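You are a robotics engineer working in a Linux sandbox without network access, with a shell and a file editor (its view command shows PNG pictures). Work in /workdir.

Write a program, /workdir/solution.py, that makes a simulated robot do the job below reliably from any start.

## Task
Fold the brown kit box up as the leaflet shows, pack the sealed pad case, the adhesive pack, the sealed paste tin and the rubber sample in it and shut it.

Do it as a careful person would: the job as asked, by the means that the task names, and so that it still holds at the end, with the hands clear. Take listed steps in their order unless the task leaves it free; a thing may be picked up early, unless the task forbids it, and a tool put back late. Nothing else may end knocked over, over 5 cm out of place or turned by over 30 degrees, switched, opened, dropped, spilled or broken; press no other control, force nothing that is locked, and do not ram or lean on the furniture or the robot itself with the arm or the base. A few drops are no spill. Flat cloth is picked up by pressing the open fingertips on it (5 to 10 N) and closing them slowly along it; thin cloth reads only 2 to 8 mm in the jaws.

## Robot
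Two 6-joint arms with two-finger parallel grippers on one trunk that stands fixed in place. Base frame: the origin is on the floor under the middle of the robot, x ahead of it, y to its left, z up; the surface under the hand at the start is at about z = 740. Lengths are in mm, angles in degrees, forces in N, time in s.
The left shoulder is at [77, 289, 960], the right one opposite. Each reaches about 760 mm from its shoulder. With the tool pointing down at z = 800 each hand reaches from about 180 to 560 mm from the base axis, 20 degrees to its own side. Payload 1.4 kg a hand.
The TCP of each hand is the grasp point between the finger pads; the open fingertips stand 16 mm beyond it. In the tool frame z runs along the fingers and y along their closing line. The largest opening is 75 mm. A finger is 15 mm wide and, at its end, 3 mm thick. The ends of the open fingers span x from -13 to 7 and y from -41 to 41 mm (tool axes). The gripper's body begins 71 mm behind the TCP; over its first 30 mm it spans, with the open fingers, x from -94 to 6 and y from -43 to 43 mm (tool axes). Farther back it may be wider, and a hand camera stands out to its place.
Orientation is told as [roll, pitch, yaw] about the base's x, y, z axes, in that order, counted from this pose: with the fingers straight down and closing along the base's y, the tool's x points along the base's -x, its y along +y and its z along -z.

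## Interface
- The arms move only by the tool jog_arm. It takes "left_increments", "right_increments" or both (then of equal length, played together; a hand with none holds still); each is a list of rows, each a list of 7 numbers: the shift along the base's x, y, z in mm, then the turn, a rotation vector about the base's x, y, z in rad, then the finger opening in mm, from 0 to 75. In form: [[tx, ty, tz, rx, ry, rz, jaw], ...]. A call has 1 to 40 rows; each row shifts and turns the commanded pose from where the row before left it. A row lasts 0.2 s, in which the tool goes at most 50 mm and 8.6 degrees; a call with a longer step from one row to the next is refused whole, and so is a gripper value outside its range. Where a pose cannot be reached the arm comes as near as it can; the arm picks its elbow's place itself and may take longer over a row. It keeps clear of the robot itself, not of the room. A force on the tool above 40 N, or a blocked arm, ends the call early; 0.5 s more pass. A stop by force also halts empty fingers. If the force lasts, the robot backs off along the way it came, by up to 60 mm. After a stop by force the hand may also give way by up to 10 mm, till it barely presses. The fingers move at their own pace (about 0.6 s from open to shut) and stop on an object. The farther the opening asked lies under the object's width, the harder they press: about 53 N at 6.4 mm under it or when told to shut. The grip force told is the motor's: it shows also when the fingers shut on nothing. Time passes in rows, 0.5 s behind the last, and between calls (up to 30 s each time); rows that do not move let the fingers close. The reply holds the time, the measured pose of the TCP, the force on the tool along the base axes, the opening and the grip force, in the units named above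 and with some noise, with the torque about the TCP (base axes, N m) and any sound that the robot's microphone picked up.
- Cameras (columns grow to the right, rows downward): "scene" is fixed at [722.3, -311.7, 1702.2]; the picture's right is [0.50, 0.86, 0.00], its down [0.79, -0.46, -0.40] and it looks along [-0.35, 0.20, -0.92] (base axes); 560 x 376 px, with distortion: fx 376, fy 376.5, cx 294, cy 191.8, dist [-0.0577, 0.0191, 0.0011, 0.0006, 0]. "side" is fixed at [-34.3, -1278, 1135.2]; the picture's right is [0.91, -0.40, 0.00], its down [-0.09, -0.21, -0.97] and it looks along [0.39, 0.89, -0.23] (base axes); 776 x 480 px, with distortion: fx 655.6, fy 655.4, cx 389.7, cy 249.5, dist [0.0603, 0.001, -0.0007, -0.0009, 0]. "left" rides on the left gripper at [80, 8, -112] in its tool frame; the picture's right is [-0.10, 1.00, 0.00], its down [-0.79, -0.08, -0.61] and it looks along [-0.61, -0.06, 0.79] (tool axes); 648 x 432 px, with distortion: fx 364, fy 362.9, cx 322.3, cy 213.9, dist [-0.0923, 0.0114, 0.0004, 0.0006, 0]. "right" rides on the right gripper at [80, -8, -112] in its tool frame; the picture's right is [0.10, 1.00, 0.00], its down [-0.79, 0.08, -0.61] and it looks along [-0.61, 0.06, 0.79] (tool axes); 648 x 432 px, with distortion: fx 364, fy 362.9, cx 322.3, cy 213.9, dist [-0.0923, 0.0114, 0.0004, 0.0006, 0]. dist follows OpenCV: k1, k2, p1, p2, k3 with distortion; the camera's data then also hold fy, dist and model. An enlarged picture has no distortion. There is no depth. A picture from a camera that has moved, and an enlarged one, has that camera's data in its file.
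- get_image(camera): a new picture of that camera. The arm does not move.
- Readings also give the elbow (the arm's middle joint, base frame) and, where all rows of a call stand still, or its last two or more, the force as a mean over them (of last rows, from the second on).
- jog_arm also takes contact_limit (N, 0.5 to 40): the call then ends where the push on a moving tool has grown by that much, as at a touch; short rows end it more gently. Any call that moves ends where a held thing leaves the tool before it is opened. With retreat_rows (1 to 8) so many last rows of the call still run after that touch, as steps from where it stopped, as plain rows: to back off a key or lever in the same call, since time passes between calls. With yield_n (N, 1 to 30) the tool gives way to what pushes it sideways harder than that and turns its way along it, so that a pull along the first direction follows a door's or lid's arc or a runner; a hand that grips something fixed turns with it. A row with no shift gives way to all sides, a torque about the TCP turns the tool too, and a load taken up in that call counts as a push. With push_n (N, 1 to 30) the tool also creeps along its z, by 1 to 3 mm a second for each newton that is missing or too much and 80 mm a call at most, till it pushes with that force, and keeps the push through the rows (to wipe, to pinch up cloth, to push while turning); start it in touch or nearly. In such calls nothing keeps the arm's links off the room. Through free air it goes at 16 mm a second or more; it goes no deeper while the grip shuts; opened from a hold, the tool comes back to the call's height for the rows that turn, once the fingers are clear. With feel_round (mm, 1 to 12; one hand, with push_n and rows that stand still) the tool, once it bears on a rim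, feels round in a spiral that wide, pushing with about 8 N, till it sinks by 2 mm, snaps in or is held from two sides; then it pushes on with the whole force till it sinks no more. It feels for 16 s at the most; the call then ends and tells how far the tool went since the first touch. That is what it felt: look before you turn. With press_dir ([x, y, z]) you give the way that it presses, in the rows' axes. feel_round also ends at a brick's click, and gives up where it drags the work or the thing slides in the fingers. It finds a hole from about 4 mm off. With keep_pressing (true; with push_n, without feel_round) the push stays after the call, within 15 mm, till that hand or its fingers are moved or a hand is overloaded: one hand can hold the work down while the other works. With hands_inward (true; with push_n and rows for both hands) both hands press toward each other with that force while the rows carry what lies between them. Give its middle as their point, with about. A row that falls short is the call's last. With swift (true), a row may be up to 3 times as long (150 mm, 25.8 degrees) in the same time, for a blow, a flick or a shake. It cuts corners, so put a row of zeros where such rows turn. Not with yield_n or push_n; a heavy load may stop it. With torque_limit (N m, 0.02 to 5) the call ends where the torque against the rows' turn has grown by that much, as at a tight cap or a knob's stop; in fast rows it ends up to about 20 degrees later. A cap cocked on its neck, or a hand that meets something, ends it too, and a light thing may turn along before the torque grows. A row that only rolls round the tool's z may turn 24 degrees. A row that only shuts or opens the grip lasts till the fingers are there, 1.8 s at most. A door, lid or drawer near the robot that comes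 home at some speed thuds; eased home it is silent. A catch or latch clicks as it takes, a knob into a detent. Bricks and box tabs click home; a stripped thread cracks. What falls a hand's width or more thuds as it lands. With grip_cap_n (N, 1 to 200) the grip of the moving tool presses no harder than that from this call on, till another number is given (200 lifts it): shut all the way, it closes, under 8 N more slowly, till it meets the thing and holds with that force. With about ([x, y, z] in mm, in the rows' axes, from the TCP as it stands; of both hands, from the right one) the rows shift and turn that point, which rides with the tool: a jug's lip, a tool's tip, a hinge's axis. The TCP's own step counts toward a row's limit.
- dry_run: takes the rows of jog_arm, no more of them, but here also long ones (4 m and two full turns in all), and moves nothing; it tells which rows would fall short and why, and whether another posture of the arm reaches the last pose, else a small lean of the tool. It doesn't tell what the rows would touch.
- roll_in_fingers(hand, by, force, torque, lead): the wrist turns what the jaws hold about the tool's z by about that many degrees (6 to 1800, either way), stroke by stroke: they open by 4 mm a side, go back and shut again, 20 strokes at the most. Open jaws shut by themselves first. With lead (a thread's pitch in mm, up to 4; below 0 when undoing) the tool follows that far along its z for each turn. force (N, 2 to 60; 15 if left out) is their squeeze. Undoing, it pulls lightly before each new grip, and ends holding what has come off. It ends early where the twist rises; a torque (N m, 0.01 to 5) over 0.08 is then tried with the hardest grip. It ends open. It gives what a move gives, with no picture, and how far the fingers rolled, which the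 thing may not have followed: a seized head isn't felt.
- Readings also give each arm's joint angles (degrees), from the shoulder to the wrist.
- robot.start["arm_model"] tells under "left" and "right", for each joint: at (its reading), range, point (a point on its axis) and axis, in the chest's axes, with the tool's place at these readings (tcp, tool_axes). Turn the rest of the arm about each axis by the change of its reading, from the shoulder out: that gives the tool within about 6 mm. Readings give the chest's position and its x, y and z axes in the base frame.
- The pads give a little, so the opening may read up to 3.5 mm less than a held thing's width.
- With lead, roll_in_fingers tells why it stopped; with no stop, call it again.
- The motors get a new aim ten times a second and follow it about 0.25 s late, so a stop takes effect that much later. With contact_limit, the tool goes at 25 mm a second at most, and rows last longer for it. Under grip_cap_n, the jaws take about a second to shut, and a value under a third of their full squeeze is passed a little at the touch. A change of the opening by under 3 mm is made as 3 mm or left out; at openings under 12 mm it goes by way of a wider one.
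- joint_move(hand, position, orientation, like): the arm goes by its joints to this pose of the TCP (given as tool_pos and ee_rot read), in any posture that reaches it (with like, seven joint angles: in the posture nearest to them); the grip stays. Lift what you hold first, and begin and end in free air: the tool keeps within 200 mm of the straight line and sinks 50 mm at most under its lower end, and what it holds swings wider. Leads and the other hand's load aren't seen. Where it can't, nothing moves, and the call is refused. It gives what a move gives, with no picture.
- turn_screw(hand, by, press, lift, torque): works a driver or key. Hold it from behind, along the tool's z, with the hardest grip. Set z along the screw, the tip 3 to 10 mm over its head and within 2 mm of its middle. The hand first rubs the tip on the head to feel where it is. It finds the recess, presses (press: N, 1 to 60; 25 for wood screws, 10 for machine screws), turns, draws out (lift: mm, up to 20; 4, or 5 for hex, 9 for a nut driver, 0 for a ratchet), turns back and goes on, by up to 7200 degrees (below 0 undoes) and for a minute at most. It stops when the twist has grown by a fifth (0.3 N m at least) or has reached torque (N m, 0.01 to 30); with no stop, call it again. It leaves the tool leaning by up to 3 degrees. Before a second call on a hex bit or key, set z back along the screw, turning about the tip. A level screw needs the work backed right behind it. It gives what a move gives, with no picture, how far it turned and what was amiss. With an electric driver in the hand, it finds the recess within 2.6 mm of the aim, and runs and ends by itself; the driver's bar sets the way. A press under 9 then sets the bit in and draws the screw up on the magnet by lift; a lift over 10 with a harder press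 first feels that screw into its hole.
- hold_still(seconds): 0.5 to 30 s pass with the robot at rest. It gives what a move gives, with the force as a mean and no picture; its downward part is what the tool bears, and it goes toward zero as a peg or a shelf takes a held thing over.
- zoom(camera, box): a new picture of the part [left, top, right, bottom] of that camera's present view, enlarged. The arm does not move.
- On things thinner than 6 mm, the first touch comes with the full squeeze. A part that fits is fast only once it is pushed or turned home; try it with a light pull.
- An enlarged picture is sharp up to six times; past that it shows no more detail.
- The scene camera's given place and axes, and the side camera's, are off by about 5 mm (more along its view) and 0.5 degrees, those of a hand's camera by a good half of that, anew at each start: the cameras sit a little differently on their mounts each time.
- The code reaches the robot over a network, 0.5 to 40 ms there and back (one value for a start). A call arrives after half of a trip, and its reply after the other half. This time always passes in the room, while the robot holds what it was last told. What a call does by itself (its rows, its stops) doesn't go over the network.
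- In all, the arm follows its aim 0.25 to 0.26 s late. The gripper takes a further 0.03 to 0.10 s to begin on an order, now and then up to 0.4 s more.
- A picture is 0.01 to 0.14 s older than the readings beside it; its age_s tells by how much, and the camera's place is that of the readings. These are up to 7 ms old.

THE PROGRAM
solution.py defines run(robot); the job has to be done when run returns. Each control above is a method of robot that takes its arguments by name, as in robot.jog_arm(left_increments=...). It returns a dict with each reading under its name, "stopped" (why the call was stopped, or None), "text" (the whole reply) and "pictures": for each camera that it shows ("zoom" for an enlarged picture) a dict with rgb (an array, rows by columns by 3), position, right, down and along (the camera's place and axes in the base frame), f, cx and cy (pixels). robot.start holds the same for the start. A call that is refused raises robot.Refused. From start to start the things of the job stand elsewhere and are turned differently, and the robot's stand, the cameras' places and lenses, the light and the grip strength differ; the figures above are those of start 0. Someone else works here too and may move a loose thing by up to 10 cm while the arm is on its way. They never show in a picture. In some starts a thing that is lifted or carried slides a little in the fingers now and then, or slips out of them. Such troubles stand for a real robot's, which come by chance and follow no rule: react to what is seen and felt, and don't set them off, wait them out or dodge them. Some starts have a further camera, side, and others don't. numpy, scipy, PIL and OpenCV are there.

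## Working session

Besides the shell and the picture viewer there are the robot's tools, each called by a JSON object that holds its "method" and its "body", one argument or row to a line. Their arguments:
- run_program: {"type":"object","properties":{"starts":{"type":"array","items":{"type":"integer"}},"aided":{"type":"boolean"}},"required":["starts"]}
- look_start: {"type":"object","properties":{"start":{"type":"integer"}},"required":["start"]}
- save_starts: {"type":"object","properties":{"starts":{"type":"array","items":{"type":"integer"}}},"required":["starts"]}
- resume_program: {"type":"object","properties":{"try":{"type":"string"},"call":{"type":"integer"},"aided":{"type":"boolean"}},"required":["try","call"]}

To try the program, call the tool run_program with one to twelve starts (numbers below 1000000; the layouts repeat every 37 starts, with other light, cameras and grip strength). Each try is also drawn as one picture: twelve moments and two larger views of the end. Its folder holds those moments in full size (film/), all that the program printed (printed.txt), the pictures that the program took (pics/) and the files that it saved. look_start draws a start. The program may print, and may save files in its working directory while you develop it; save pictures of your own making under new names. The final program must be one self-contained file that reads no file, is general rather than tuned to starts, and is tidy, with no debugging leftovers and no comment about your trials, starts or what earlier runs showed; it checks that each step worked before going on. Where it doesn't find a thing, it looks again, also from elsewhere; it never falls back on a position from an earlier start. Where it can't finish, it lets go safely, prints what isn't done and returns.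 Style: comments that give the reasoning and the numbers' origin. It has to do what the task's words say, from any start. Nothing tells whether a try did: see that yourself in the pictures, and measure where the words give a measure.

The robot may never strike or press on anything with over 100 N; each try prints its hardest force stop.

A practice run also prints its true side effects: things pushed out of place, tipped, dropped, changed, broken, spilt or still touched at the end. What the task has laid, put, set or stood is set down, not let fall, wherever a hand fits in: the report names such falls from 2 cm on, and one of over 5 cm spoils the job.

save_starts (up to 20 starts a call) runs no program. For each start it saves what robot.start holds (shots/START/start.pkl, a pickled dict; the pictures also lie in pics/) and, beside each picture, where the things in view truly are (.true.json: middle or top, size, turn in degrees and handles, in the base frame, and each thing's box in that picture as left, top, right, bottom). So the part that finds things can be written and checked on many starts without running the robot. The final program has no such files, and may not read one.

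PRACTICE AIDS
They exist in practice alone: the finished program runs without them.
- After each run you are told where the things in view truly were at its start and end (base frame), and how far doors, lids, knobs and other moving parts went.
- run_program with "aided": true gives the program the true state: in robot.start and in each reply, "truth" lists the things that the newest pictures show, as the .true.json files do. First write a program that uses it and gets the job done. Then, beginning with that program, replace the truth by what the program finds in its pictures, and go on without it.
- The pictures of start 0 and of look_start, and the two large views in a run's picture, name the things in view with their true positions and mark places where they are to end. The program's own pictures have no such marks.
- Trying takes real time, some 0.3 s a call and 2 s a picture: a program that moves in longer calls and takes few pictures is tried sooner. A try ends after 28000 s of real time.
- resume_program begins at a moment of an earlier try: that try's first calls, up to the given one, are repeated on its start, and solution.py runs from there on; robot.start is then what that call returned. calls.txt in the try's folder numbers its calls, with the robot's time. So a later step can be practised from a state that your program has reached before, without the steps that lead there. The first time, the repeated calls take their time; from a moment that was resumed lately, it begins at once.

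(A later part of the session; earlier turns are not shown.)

```bash
cd /workdir; wc -l src/*.py; cat b3.sh
```

```text
   173 src/1_kin.py
   100 src/2_box.py
   165 src/3_plan.py
   279 src/4a_see.py
    95 src/4b_things.py
   263 src/5_ctl.py
    81 src/6_job.py
   332 src/7_pinch.py
    77 src/8_ears.py
   221 src/9_front.py
   212 src/9b_lid.py
   247 src/9c_pack.py
    42 src/9z_run.py
  2287 total
run067: LATCHED (stays 90/69/111 with no hands) with deep wedge r=17, 16N push -> hand drops to z~4, then jaws to 11
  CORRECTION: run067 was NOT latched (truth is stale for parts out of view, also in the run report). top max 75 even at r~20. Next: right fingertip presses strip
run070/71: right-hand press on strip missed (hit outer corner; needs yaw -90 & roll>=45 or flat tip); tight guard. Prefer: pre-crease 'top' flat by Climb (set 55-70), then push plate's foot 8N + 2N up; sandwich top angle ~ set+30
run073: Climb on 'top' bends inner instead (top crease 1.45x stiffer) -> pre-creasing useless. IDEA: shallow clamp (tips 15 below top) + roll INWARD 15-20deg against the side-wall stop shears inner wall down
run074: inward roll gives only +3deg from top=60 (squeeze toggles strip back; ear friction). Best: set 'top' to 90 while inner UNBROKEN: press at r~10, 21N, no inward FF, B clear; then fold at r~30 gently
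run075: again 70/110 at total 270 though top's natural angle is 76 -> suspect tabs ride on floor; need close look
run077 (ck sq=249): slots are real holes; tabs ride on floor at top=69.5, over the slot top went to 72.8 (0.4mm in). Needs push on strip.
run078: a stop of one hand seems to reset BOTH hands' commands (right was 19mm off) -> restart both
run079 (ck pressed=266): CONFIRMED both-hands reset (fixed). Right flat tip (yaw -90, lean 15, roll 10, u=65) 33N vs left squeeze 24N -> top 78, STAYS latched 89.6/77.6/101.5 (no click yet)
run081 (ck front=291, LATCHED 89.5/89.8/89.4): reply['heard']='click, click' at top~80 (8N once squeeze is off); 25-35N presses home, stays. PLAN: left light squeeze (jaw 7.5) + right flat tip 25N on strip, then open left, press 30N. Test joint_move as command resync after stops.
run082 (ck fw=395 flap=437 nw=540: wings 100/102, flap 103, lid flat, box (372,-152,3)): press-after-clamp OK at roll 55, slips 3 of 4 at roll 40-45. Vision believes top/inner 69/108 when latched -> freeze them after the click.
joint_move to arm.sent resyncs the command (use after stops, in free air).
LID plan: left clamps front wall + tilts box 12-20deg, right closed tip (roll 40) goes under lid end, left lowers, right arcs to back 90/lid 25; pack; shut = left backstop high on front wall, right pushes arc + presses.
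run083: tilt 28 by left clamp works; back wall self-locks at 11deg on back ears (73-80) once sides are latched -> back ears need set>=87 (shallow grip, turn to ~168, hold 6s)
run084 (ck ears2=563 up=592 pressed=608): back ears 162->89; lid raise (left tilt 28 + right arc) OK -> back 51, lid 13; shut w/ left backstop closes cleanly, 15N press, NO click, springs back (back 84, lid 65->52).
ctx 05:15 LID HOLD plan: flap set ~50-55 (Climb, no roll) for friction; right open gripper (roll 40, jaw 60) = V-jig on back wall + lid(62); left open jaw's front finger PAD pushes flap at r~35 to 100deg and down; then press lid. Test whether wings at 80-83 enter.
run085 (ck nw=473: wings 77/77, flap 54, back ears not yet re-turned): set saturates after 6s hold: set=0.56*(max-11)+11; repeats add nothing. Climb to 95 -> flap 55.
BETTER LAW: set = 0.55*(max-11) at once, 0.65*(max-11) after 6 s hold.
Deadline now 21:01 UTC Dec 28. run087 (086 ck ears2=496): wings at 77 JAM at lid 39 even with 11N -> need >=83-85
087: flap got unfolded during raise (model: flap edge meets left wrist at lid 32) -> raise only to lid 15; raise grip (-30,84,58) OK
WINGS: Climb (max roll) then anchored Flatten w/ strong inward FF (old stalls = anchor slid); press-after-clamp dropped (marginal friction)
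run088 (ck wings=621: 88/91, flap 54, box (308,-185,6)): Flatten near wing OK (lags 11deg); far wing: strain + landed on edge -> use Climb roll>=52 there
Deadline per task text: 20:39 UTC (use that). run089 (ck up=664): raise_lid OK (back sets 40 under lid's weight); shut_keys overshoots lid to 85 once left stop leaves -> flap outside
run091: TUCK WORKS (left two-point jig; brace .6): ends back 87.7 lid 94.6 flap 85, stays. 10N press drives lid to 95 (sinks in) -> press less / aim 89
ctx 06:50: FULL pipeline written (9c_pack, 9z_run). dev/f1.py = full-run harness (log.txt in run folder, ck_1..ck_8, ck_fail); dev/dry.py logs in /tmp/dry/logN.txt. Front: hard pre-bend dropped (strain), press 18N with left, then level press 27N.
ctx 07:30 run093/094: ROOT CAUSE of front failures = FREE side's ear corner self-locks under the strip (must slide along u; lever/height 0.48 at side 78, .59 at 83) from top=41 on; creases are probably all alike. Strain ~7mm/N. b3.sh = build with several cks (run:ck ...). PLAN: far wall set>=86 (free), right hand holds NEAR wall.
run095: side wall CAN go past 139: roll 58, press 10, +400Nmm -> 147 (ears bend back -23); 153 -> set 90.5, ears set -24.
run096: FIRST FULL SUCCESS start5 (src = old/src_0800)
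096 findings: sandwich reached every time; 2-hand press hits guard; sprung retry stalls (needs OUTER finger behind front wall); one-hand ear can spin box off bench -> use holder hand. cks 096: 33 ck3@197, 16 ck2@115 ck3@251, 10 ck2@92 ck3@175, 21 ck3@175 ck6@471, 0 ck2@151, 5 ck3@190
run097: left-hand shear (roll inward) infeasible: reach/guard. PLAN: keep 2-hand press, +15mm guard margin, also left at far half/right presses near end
# b3.sh exp run:ck ...   embeds several checkpoints; the harness picks the one that matches the resumed moment
cd /workdir; cat src/[0-9]*.py dev/dbg2.py dev/$1.py > solution.py; shift
python3 - "$@" >> solution.py <<'P'
import zlib,base64,glob,sys
L=[base64.b64encode(zlib.compress(open(sorted(glob.glob('runs/%s*'%a.split(':')[0]),key=len)[0]+'/ck_%s.pkl'%a.split(':')[1],'rb').read())).decode() for a in sys.argv[1:]]
print('CK=%r'%(L or None))
P
python3 -c "import ast;ast.parse(open('solution.py').read())"
```

```bash
cd /workdir; cat src/1_kin.py src/2_box.py src/3_plan.py
```

```text
"""Folds the kit box, packs the four things in it and shuts it.

Lengths are in mm, angles in degrees, forces in N, moments in N mm.
"""
from collections import namedtuple
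from contextlib import suppress
from copy import deepcopy
from itertools import product

import cv2
import numpy as np
from scipy.optimize import least_squares
from scipy.spatial.transform import Rotation

HANDS = ('left', 'right')
SIDE = {'left': 1, 'right': -1}
OTHER = {'left': 'right', 'right': 'left'}
TABLE = 740.
EX, EY, UP = np.eye(3)


class Trouble(Exception):
    """A step that cannot be done or did not work."""


# ---------------------------------------------------------------- geometry

def sin(a):
    return np.sin(np.radians(a))


def cos(a):
    return np.cos(np.radians(a))


def atan(y, x):
    return np.degrees(np.arctan2(y, x))


def wrap(a):
    return (a + 180) % 360 - 180


def dot(a, b):
    return np.einsum('...i,...i->...', a, b)


def norm(v):
    return np.sqrt(dot(v, v))


def cross(a, b):
    return a[..., [1, 2, 0]] * b[..., [2, 0, 1]] - a[..., [2, 0, 1]] * b[..., [1, 2, 0]]


def turn(vector):
    """Rotation matrix of a rotation vector given in degrees."""
    return Rotation.from_rotvec(vector, degrees=True).as_matrix()


def turn_of(R):
    return Rotation.from_matrix(R).as_rotvec(degrees=True)


DOWN = np.diag([-1., 1., -1.])    # tool axes at roll = pitch = yaw = 0


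def tool(yaw, tilt=0., toward=0.):
    """Tool axes with the fingers leaning by `tilt` so that they point toward that azimuth."""
    return turn(tilt * np.array([sin(toward), -cos(toward), 0])) @ turn(yaw * UP) @ DOWN


# ---------------------------------------------------------------- the arms
# Link sizes follow from robot.start["arm_model"]. All poses below are those of the point
# between the fingertips, 16 mm beyond the TCP.

TIP = np.array([0, 0, 16.])
WRIST = np.array([-44, 0, -182.4])
UPPER, FORE, LINK, CRANK = 264., 252.2, 74., 13.77
Q_LOW = np.array([-148, -88, CRANK + 4, -88, -88, -118])
Q_HIGH = np.array([148, 118, 175, 88, 88, 118])


def shoulder(hand):
    return np.array([60, 300. * SIDE[hand], 960])


def ik(hand, p, R):
    """Joint angles for poses, and how much reach is left."""
    w = p + R @ WRIST - shoulder(hand)
    az = atan(w[..., 1], w[..., 0])
    e = np.stack([cos(az), sin(az), 0 * az], -1)
    z = R[..., 2]
    pitch = atan(dot(z, e), z[..., 2]) % 360
    r, h = dot(w, e) - 20 - LINK * sin(pitch), w[..., 2] - LINK * cos(pitch)
    bend = np.degrees(np.arccos(np.clip((r * r + h * h - UPPER ** 2 - FORE ** 2) / (2 * UPPER * FORE), -1, 1)))
    j2 = atan(r, h) - atan(FORE * sin(bend), UPPER + FORE * cos(bend))
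    j5 = np.degrees(np.arcsin(np.clip(dot(z, cross(UP, e)), -1, 1)))
    x0 = e * cos(pitch)[..., None] - UP * sin(pitch)[..., None]
    j6 = atan(dot(R[..., 0], cross(z, x0)), dot(R[..., 0], x0))
    q = np.stack([-SIDE[hand] * az, j2, bend + CRANK, pitch - j2 - bend - CRANK, j5, j6], -1)
    return q, UPPER + FORE - np.hypot(r, h)


def fk(hand, q):
    """Pose for joint angles, with a point on each joint's axis and that axis."""
    j1, j2, j3, j4, j5, j6 = np.moveaxis(np.asarray(q)[..., None], -2, 0)
    e = cos(j1) * EX - SIDE[hand] * sin(j1) * EY
    n = cross(UP, e)

    def along(a):
        return e * sin(a) + UP * cos(a)

    base = shoulder(hand) + 0 * e
    elbow = base + 20 * e + UPPER * along(j2)
    fourth = elbow + FORE * along(j2 + j3 - CRANK)
    wrist = fourth + LINK * along(j2 + j3 + j4)
    z = along(j2 + j3 + j4) * cos(j5) + n * sin(j5)
    x0 = along(j2 + j3 + j4 + 90)
    x = x0 * cos(j6) + cross(z, x0) * sin(j6)
    R = np.stack([x, cross(z, x), z], -1)
    points = np.stack([base, base + 20 * e, elbow, fourth, wrist, wrist], -2)
    axes = np.stack([0 * e - SIDE[hand] * UP, n, n, n, -x0, z], -2)
    return wrist - R @ WRIST, R, points, axes


# The joints are springs with dry friction and some play (N m/rad and degrees, from comparing
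# commands, readings and pictures).
STIFF = np.array([80, 80, 80, 10, 10, 10.])
DRAG_UP = np.array([.28, 1.3, .6, .7, .72, .58])
DRAG_DOWN = np.array([.3, 1.2, 1.2, .72, .72, .72])
LASH = np.array([.17, .09, .04, .07, .1, .12])
SAG = np.array([0, .04, .07, .1, .1, 0])        # degrees per N m of gravity
DROOP = np.array([0, 0, 0, .1, .1, .4])         # play that gravity takes up
MASS = np.array([0, 1.2, 1., .45, .4, .65])

# What differs from start to start, with its spread: the joints' zeros (6), the camera's place and
# turn on its mount (3 + 3), the arm's place and turn on the trunk (3 + 3).
CAL_SPREAD = np.r_[.6, .6, .6, 3.5, 3.5, 3.5, 3, 3, 3, .3, .3, .3, 14, 8, 8, .7, 1, .3]


def sag(hand, q):
    """How far gravity bends the links past the motors' readings."""
    p, R, P, A = fk(hand, q)
    centres = np.concatenate([P[..., :1, :], (P[..., 1:4, :] + P[..., 2:5, :]) / 2,
                              (P[..., 4, :] + 20 * R[..., 2])[..., None, :], (p + R @ [-40, 0, -96])[..., None, :]], -2)
    outboard = np.triu(np.ones((6, 6))) * MASS
    lever = outboard @ centres - outboard.sum(1)[:, None] * P
    torque = 9.81e-3 * (lever[..., 0] * A[..., 1] - lever[..., 1] * A[..., 0])
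    return SAG * torque + DROOP * np.tanh(torque / .05)


def play(lag):
    return -LASH * np.clip(lag / [.25, 1, .6, .6, .6, .5], -1, 1)


def true_pose(hand, q, cal):
    p, R = fk(hand, q + cal[:6])[:2]
    foot, B = shoulder(hand) - 40 * UP, turn(cal[15:])
    return foot + (p - foot) @ B.T + cal[12:15], B @ R


def link_angles(hand, p, R, cal):
    foot, B = shoulder(hand) - 40 * UP, turn(cal[15:])
    q, slack = ik(hand, foot + (p - cal[12:15] - foot) @ B, B.T @ R)
    return q - cal[:6], slack


def give(hand, q, wrench):
    """How far past q the joints must be aimed for the tip to exert this force and moment."""
    p, _, P, A = fk(hand, q)
    moment = cross(p[..., None, :] - P, wrench[..., None, :3]) + wrench[..., None, 3:]
    return np.degrees(dot(A, moment) / 1000 / STIFF)


# ---------------------------------------------------------------- the box
# Box frame: origin on the table under the floor's middle, u across the blank (away from the robot),
# v along it toward the front wall. The outline was measured in pictures of the flat blank.

Panel = namedtuple('Panel', 'parent pivot axis outline')
CARD = 3.


def make_panels():
    def both(half):
        return half + [(-u, v) for u, v in half[::-1]]

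    panels = {
        'floor': (None, (0, 0), (1, 0), both([(91.5, -86.5), (91.5, 86.5)])),
        'front': ('floor', (0, 86.5), (1, 0), both([(92.7, 86.5), (92.7, 139.5)])),
        'top': ('front', (0, 139.5), (1, 0), both([(88.9, 139.5), (88.5, 146.3)])),
        'inner': ('top', (0, 146.3), (1, 0),
                  both([(88.5, 146.3), (85.7, 196.7), (67.5, 196.7), (65.7, 199.5), (35, 199.5), (33.2, 196.7)])),
        'back': ('floor', (0, -86.5), (-1, 0), both([(91.7, -139.8), (91.7, -86.5)])),
        'lid': ('back', (0, -139.8), (-1, 0), both([(88, -302.8), (88, -139.8)])),
        'flap': ('lid', (0, -302.8), (-1, 0), both([(70.6, -347.8), (82.2, -302.8)])),
    }
    wall = [(91.5, -83.5), (144.3, -83.5), (144.3, 83.5), (91.5, 83.5)]
    ear = [(94.8, 83.3), (142.5, 83.3), (142.5, 122.7), (132.4, 142.7), (94.8, 142.7)]
    wing = [(88, -296.3), (131.8, -279), (131.8, -195.5), (123.5, -178), (114.3, -163.5), (105, -154),
            (96, -147.5), (88, -146.5)]
    for name, s in (('near', -1), ('far', 1)):
        def mirrored(outline, t=1):
            return [(s * u, t * v) for u, v in outline][::s * t]

        panels[name] = ('floor', (s * 91.5, 0), (0, -s), mirrored(wall))
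        panels[name + ' front ear'] = (name, (s * 118.6, 83.3), (1, 0), mirrored(ear))
        panels[name + ' back ear'] = (name, (s * 118.6, -83.3), (-1, 0), mirrored(ear, -1))
        panels[name + ' wing'] = ('lid', (s * 87, -237), (0, -s), mirrored(wing))
    return {name: Panel(parent, np.array([*pivot, CARD / 2]), np.array([*axis, 0.]), np.array(outline, float))
            for name, (parent, pivot, axis, outline) in panels.items()}


PANELS = make_panels()
HINGES = list(PANELS)[1:]
SLOTS = [np.array([(s * 32, 77.4), (s * 32, 82), (s * 68.7, 82), (s * 68.7, 77.4)][::s]) for s in (1, -1)]


def half_planes(outline):
    hull = cv2.convexHull(outline.astype(np.float32))[:, 0].astype(float)
    edge = np.roll(hull, -1, 0) - hull
    normal = np.c_[edge[:, 1], -edge[:, 0]] / norm(edge)[:, None]
    return normal, dot(normal, hull)


BOUNDS = {name: half_planes(panel.outline) for name, panel in PANELS.items()}


class Box:
    """Where the box is (x, y, yaw), how far each crease is folded, and how far it is tipped over its front edge."""

    def __init__(self, pose, angles=None, tilt=0.):
        self.pose, self.tilt = np.array(pose, float), tilt
        self.angles = dict.fromkeys(HINGES, 0.) | (angles or {})
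        level = turn(self.pose[2] * UP)
        self.axes = level @ turn(-tilt * EX) if tilt else level
        self.origin = np.array([*self.pose[:2], TABLE]) + 88 * (level - self.axes)[:, 1]

    def point(self, *uvz):
        return self.origin + self.axes @ uvz

    def local(self, points):
        return (points - self.origin) @ self.axes

    def folded(self, angles):
        return Box(self.pose, self.angles | angles, self.tilt)

    def frames(self):
        """For each panel the turn and shift that take its points from the flat blank to the base frame."""
        frames = {'floor': (self.axes, self.origin)}
        for name in HINGES:
            parent, pivot, axis, _ = PANELS[name]
            Rp, tp = frames[parent]
            R = Rp @ turn(np.asarray(self.angles[name], float)[..., None] * axis)
            frames[name] = R, tp + Rp @ pivot - R @ pivot
        return frames

    def crease(self, name):
        """Middle of a crease, and its axis."""
        parent, pivot, axis, _ = PANELS[name]
        R, t = self.frames()[parent]
        return t + R @ pivot, R @ axis

    def distances(self, points):
        """For each panel, how far the points (poses x points x 3) are from it, at least."""
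        out = {}
        for name, (R, t) in self.frames().items():
            flat = (points - t[..., None, :]) @ R
            normal, offset = BOUNDS[name]
            beside = (flat[..., :2] @ normal.T - offset).max(-1)
            above = np.abs(flat[..., 2] - CARD / 2) - CARD / 2
            out[name] = np.hypot(np.maximum(beside, 0), np.maximum(above, 0))
        return out


# ---------------------------------------------------------------- room for the arms

# A key pose of a hand: tip, tool axes, finger opening, and the force and moment that it exerts.
# `folds` names the creases that this move changes, with their angles at this key.
Key = namedtuple('Key', 'p R jaw wrench folds', defaults=(np.zeros(6), {}))


def wrench_at(force, lever=np.zeros(3)):
    return np.r_[force, cross(lever, force)]


def finger_balls():
    """A finger is a flat wedge: straight on the camera's side, sloping at 45 degrees on the other."""
    balls = []
    for depth in (1.3, 6, 11, 16, 22, 28, 35, 43, 52, 64):
        r = np.interp(depth, [0, 28, 52, 64], [2.5, 7.5, 18, 24]) / 2
        back = np.interp(depth, [0, 28, 52, 64], [-7, -33, -57, -88]) + 1.4 * r
        balls += [(x, r, -depth, r) for x in np.linspace(back, 6 - r, int((6 - r - back) / max(1.6 * r, 7)) + 2)]
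    return np.array(balls)


FINGER = finger_balls()
FINGERS = 2 * len(FINGER)
PALM = np.array([(x, y, -91, 14) for x in (-6, -31, -56, -81) for y in (-31, 0, 31)]
                + [(-44, 0, z, 30) for z in (-121, -151, -182, -196)]
                + [(82, 0, -131, 22), (50, 0, -134, 10), (20, 0, -134, 10)])
RADII = np.r_[FINGER[:, 3], FINGER[:, 3], PALM[:, 3], 34, 34, 34, 36, 36, np.full(8, 36)]


def arm_balls(hand, q, jaw):
    """Centres of the balls that fill the fingers, the hand and the forearm; and the joints' points."""
    p, R, P, A = fk(hand, q)
    finger = FINGER[:, :3] + jaw[:, None, None] / 2 * EY
    own = np.concatenate([finger, finger * [1, -1, 1], np.broadcast_to(PALM[:, :3], (len(q), len(PALM), 3))], 1)
    links = [P[:, 4] - 30 * A[:, 4], P[:, 4] - 58 * A[:, 4], (P[:, 4] + P[:, 3]) / 2 - 45 * A[:, 4],
             P[:, 3] - 12 * A[:, 3], P[:, 3] + 12 * A[:, 3]]
    links += [P[:, 3] + (P[:, 2] - P[:, 3]) * t for t in np.linspace(.12, 1, 8)]
    return np.concatenate([p[:, None] + own @ np.swapaxes(R, 1, 2), np.stack(links, 1)], 1), P


# The robot's own guard is coarser than that: it keeps the two wrists' joints 150 mm apart, and the
# arms 42 mm ahead of the platform under the trunk (both found with dry_run).
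GUARD_RADII = np.r_[72, 72, np.full(6, 53), 50]


def guard_balls(balls, P):
    fore = [P[:, 3] + (P[:, 2] - P[:, 3]) * t for t in np.linspace(.2, 1, 6)]
    return np.stack([P[:, 4], P[:, 3], *fore, balls[:, FINGERS + 16]], 1)


def platform_gap(balls):
    out = np.stack([balls[..., 0] - 192, np.abs(balls[..., 1]) - 424, np.abs(balls[..., 2] - 825) - 45], -1)
    return norm(np.maximum(out, 0)) + np.minimum(out.max(-1), 0) - RADII


def between(keys, step, step_turn, step_force=np.inf):
    """The keys with poses put in between, as one Key of arrays. The first key is left out."""
    p, R, jaw, wrench = (np.array([key[i] for key in keys], float) for i in range(4))
    spin = turn_of(R[1:] @ np.swapaxes(R[:-1], 1, 2))
    counts = np.ceil(np.max([norm(np.diff(p, axis=0)) / step, norm(spin) / step_turn,
                             norm(np.diff(wrench[:, :3], axis=0)) / step_force], 0) + 1e-6).astype(int)
    i = np.repeat(np.arange(len(counts)), counts)
    t = np.concatenate([np.arange(1, n + 1) / n for n in counts])

    def blend(values):
        return (values[i].T * (1 - t) + values[i + 1].T * t).T

    names = {name for key in keys for name in key.folds}
    folds = {name: blend(np.array([key.folds.get(name, np.nan) for key in keys])) for name in names}
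    return Key(blend(p), turn(spin[i] * t[:, None]) @ R[i], blend(jaw), blend(wrench), folds)


# The x of the bench's front edge and of the leaflet's foot, and the y beyond which the tube rack stands.
Bench = namedtuple('Bench', 'edge back right')


class Room:
    """What is known of the bench, and how well a move fits in it."""

    def __init__(self, arms):
        self.arms = arms
        self.box = self.bench = None
        self.things = {}
        self.why = {}

    def parked(self, hand):
        return self.arms[hand].shape(PARK[hand])

    def outside(self):
        return [thing for thing in self.things.values() if np.abs(self.box.local(thing.middle)).max() > 85]

    def clutter_gap(self, balls):
        """The leaflet leans back from its foot; it is 330 mm tall and ends 580 mm to the left of the
        rack, which is 135 mm tall."""
        x, y, z = np.moveaxis(balls - TABLE * UP, -1, 0)
        leaflet = np.max([(self.bench.back - x) * cos(12) + z * sin(12), z - 330, y - self.bench.right - 580], 0)
        rack = np.maximum(y - self.bench.right, z - 135)
        gap = np.minimum(leaflet, rack)
        for thing in self.things.values():
            gap = np.minimum(gap, thing.distance(balls))
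        return gap - RADII

    def margin(self, hand, keys, touch=(), need=-np.inf, other=None, box=None):
        """The least room (mm; a joint's degree counts as 2) along the keys. The fingers may touch the
        panels named. The check stops as soon as the room is under `need`."""
        arm, path = self.arms[hand], between([keys[0], *keys], 15, 12)
        q, slack = link_angles(hand, path.p, path.R, arm.cal)
        aim = q + give(hand, q + arm.cal[:6], path.wrench)
        return self.margin_of_joints(hand, q, aim, path, touch, need, other, box, slack)

    def margin_of_joints(self, hand, q, aim, path, touch=(), need=-np.inf, other=None, box=None, slack=np.inf):
        arm, box = self.arms[hand], box or self.box
        both = np.concatenate([q, aim])
        why = self.why = {'reach': np.min(slack) - 4, 'joints': 2 * np.minimum(both - Q_LOW, Q_HIGH - both).min() - 5}
        if min(why.values()) < need:
            return min(why.values())
        aimed, P = arm_balls(hand, aim, path.jaw)
        why['platform'] = platform_gap(aimed).min()
        why['strain'] = 112 - norm(fk(hand, aim)[0] - fk(hand, q)[0]).max()    # more counts as a blocked arm
        balls = arm.placed(arm_balls(hand, q + arm.cal[:6], path.jaw)[0])
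        height = balls[..., 2] - RADII - TABLE
        why['table'] = height[:, FINGERS:].min() - 6
        why['clutter'] = self.clutter_gap(balls).min()
        if min(why.values()) < need:
            return min(why.values())
        other_balls, other_guard = other or self.arms[OTHER[hand]].shape()
        why['guard'] = (norm(guard_balls(aimed, P)[:, :, None] - other_guard) - GUARD_RADII[:, None] - GUARD_RADII).min()
        near = norm(other_balls - balls.mean((0, 1))) < norm(balls - balls.mean((0, 1))).max() + 100
        if near.any():
            why['arm'] = (norm(balls[:, ::2, None] - other_balls[near]) - RADII[::2, None] - RADII[near]).min() - 10
        folds = {name: np.where(np.isnan(a), box.angles[name], a) for name, a in path.folds.items()}
        for name, distance in box.folded(folds).distances(balls).items():
            gap = distance - RADII
            why[name] = gap[:, FINGERS:].min() - 4 if name in touch else min(gap[:, FINGERS:].min() - 4, 2 * gap.min() - 4)
        return min(why.values())

    def places(self):
        """Poses to which the box could be slid: well on the bench, clear of leaflet and rack, and as far
        to the left as the things there allow, or part of that way."""
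        frames = Box([0, 0, 0], self.box.angles).frames()
        rims = np.concatenate([MARK_PLACE[MARK_PANEL == i] @ R.T + t for i, (R, t) in enumerate(frames.values())])
        things = np.concatenate([thing.rim() for thing in self.outside()] + [np.full((1, 3), 1e4)])
        for yaw in (0, -12, 10):
            rim = rims @ turn(yaw * UP).T
            apart = (things[:, None] - rim[rim[:, 1] > 0]).reshape(-1, 3)
            nearest = self.bench.edge + 50 + max(0, -220 * sin(yaw))
            for x in np.arange(self.bench.back - 10 - rim[:, 0].max(), max(nearest, 320), -20):
                left = min(apart[np.abs(apart[:, 0] - x) < 10, 1].min(initial=np.inf) - 5, self.bench.right + 500)
                right = self.bench.right - 10 - rim[:, 1].min()
                yield from (np.array([x, y, yaw]) for y in np.arange(left, right, -50))


def best(options, margin_of, floor=-np.inf, enough=8.):
    """Of (cost, choice) the choice with most room less its cost, and that score, if it is over `floor`.
    Room beyond `enough` is no gain; the model is a little stout, so 4 mm less than none will do."""
    chosen, score = None, floor
    for cost, choice in sorted(options, key=lambda option: option[0]):
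        if enough - cost <= score:
            break
        margin = margin_of(choice, max(min(score + cost, (score + cost) / 4), -4))
        if margin > -4 and min(margin, 4 * margin, enough) - cost > score:
            chosen, score = choice, min(margin, 4 * margin, enough) - cost
    return chosen, score
```

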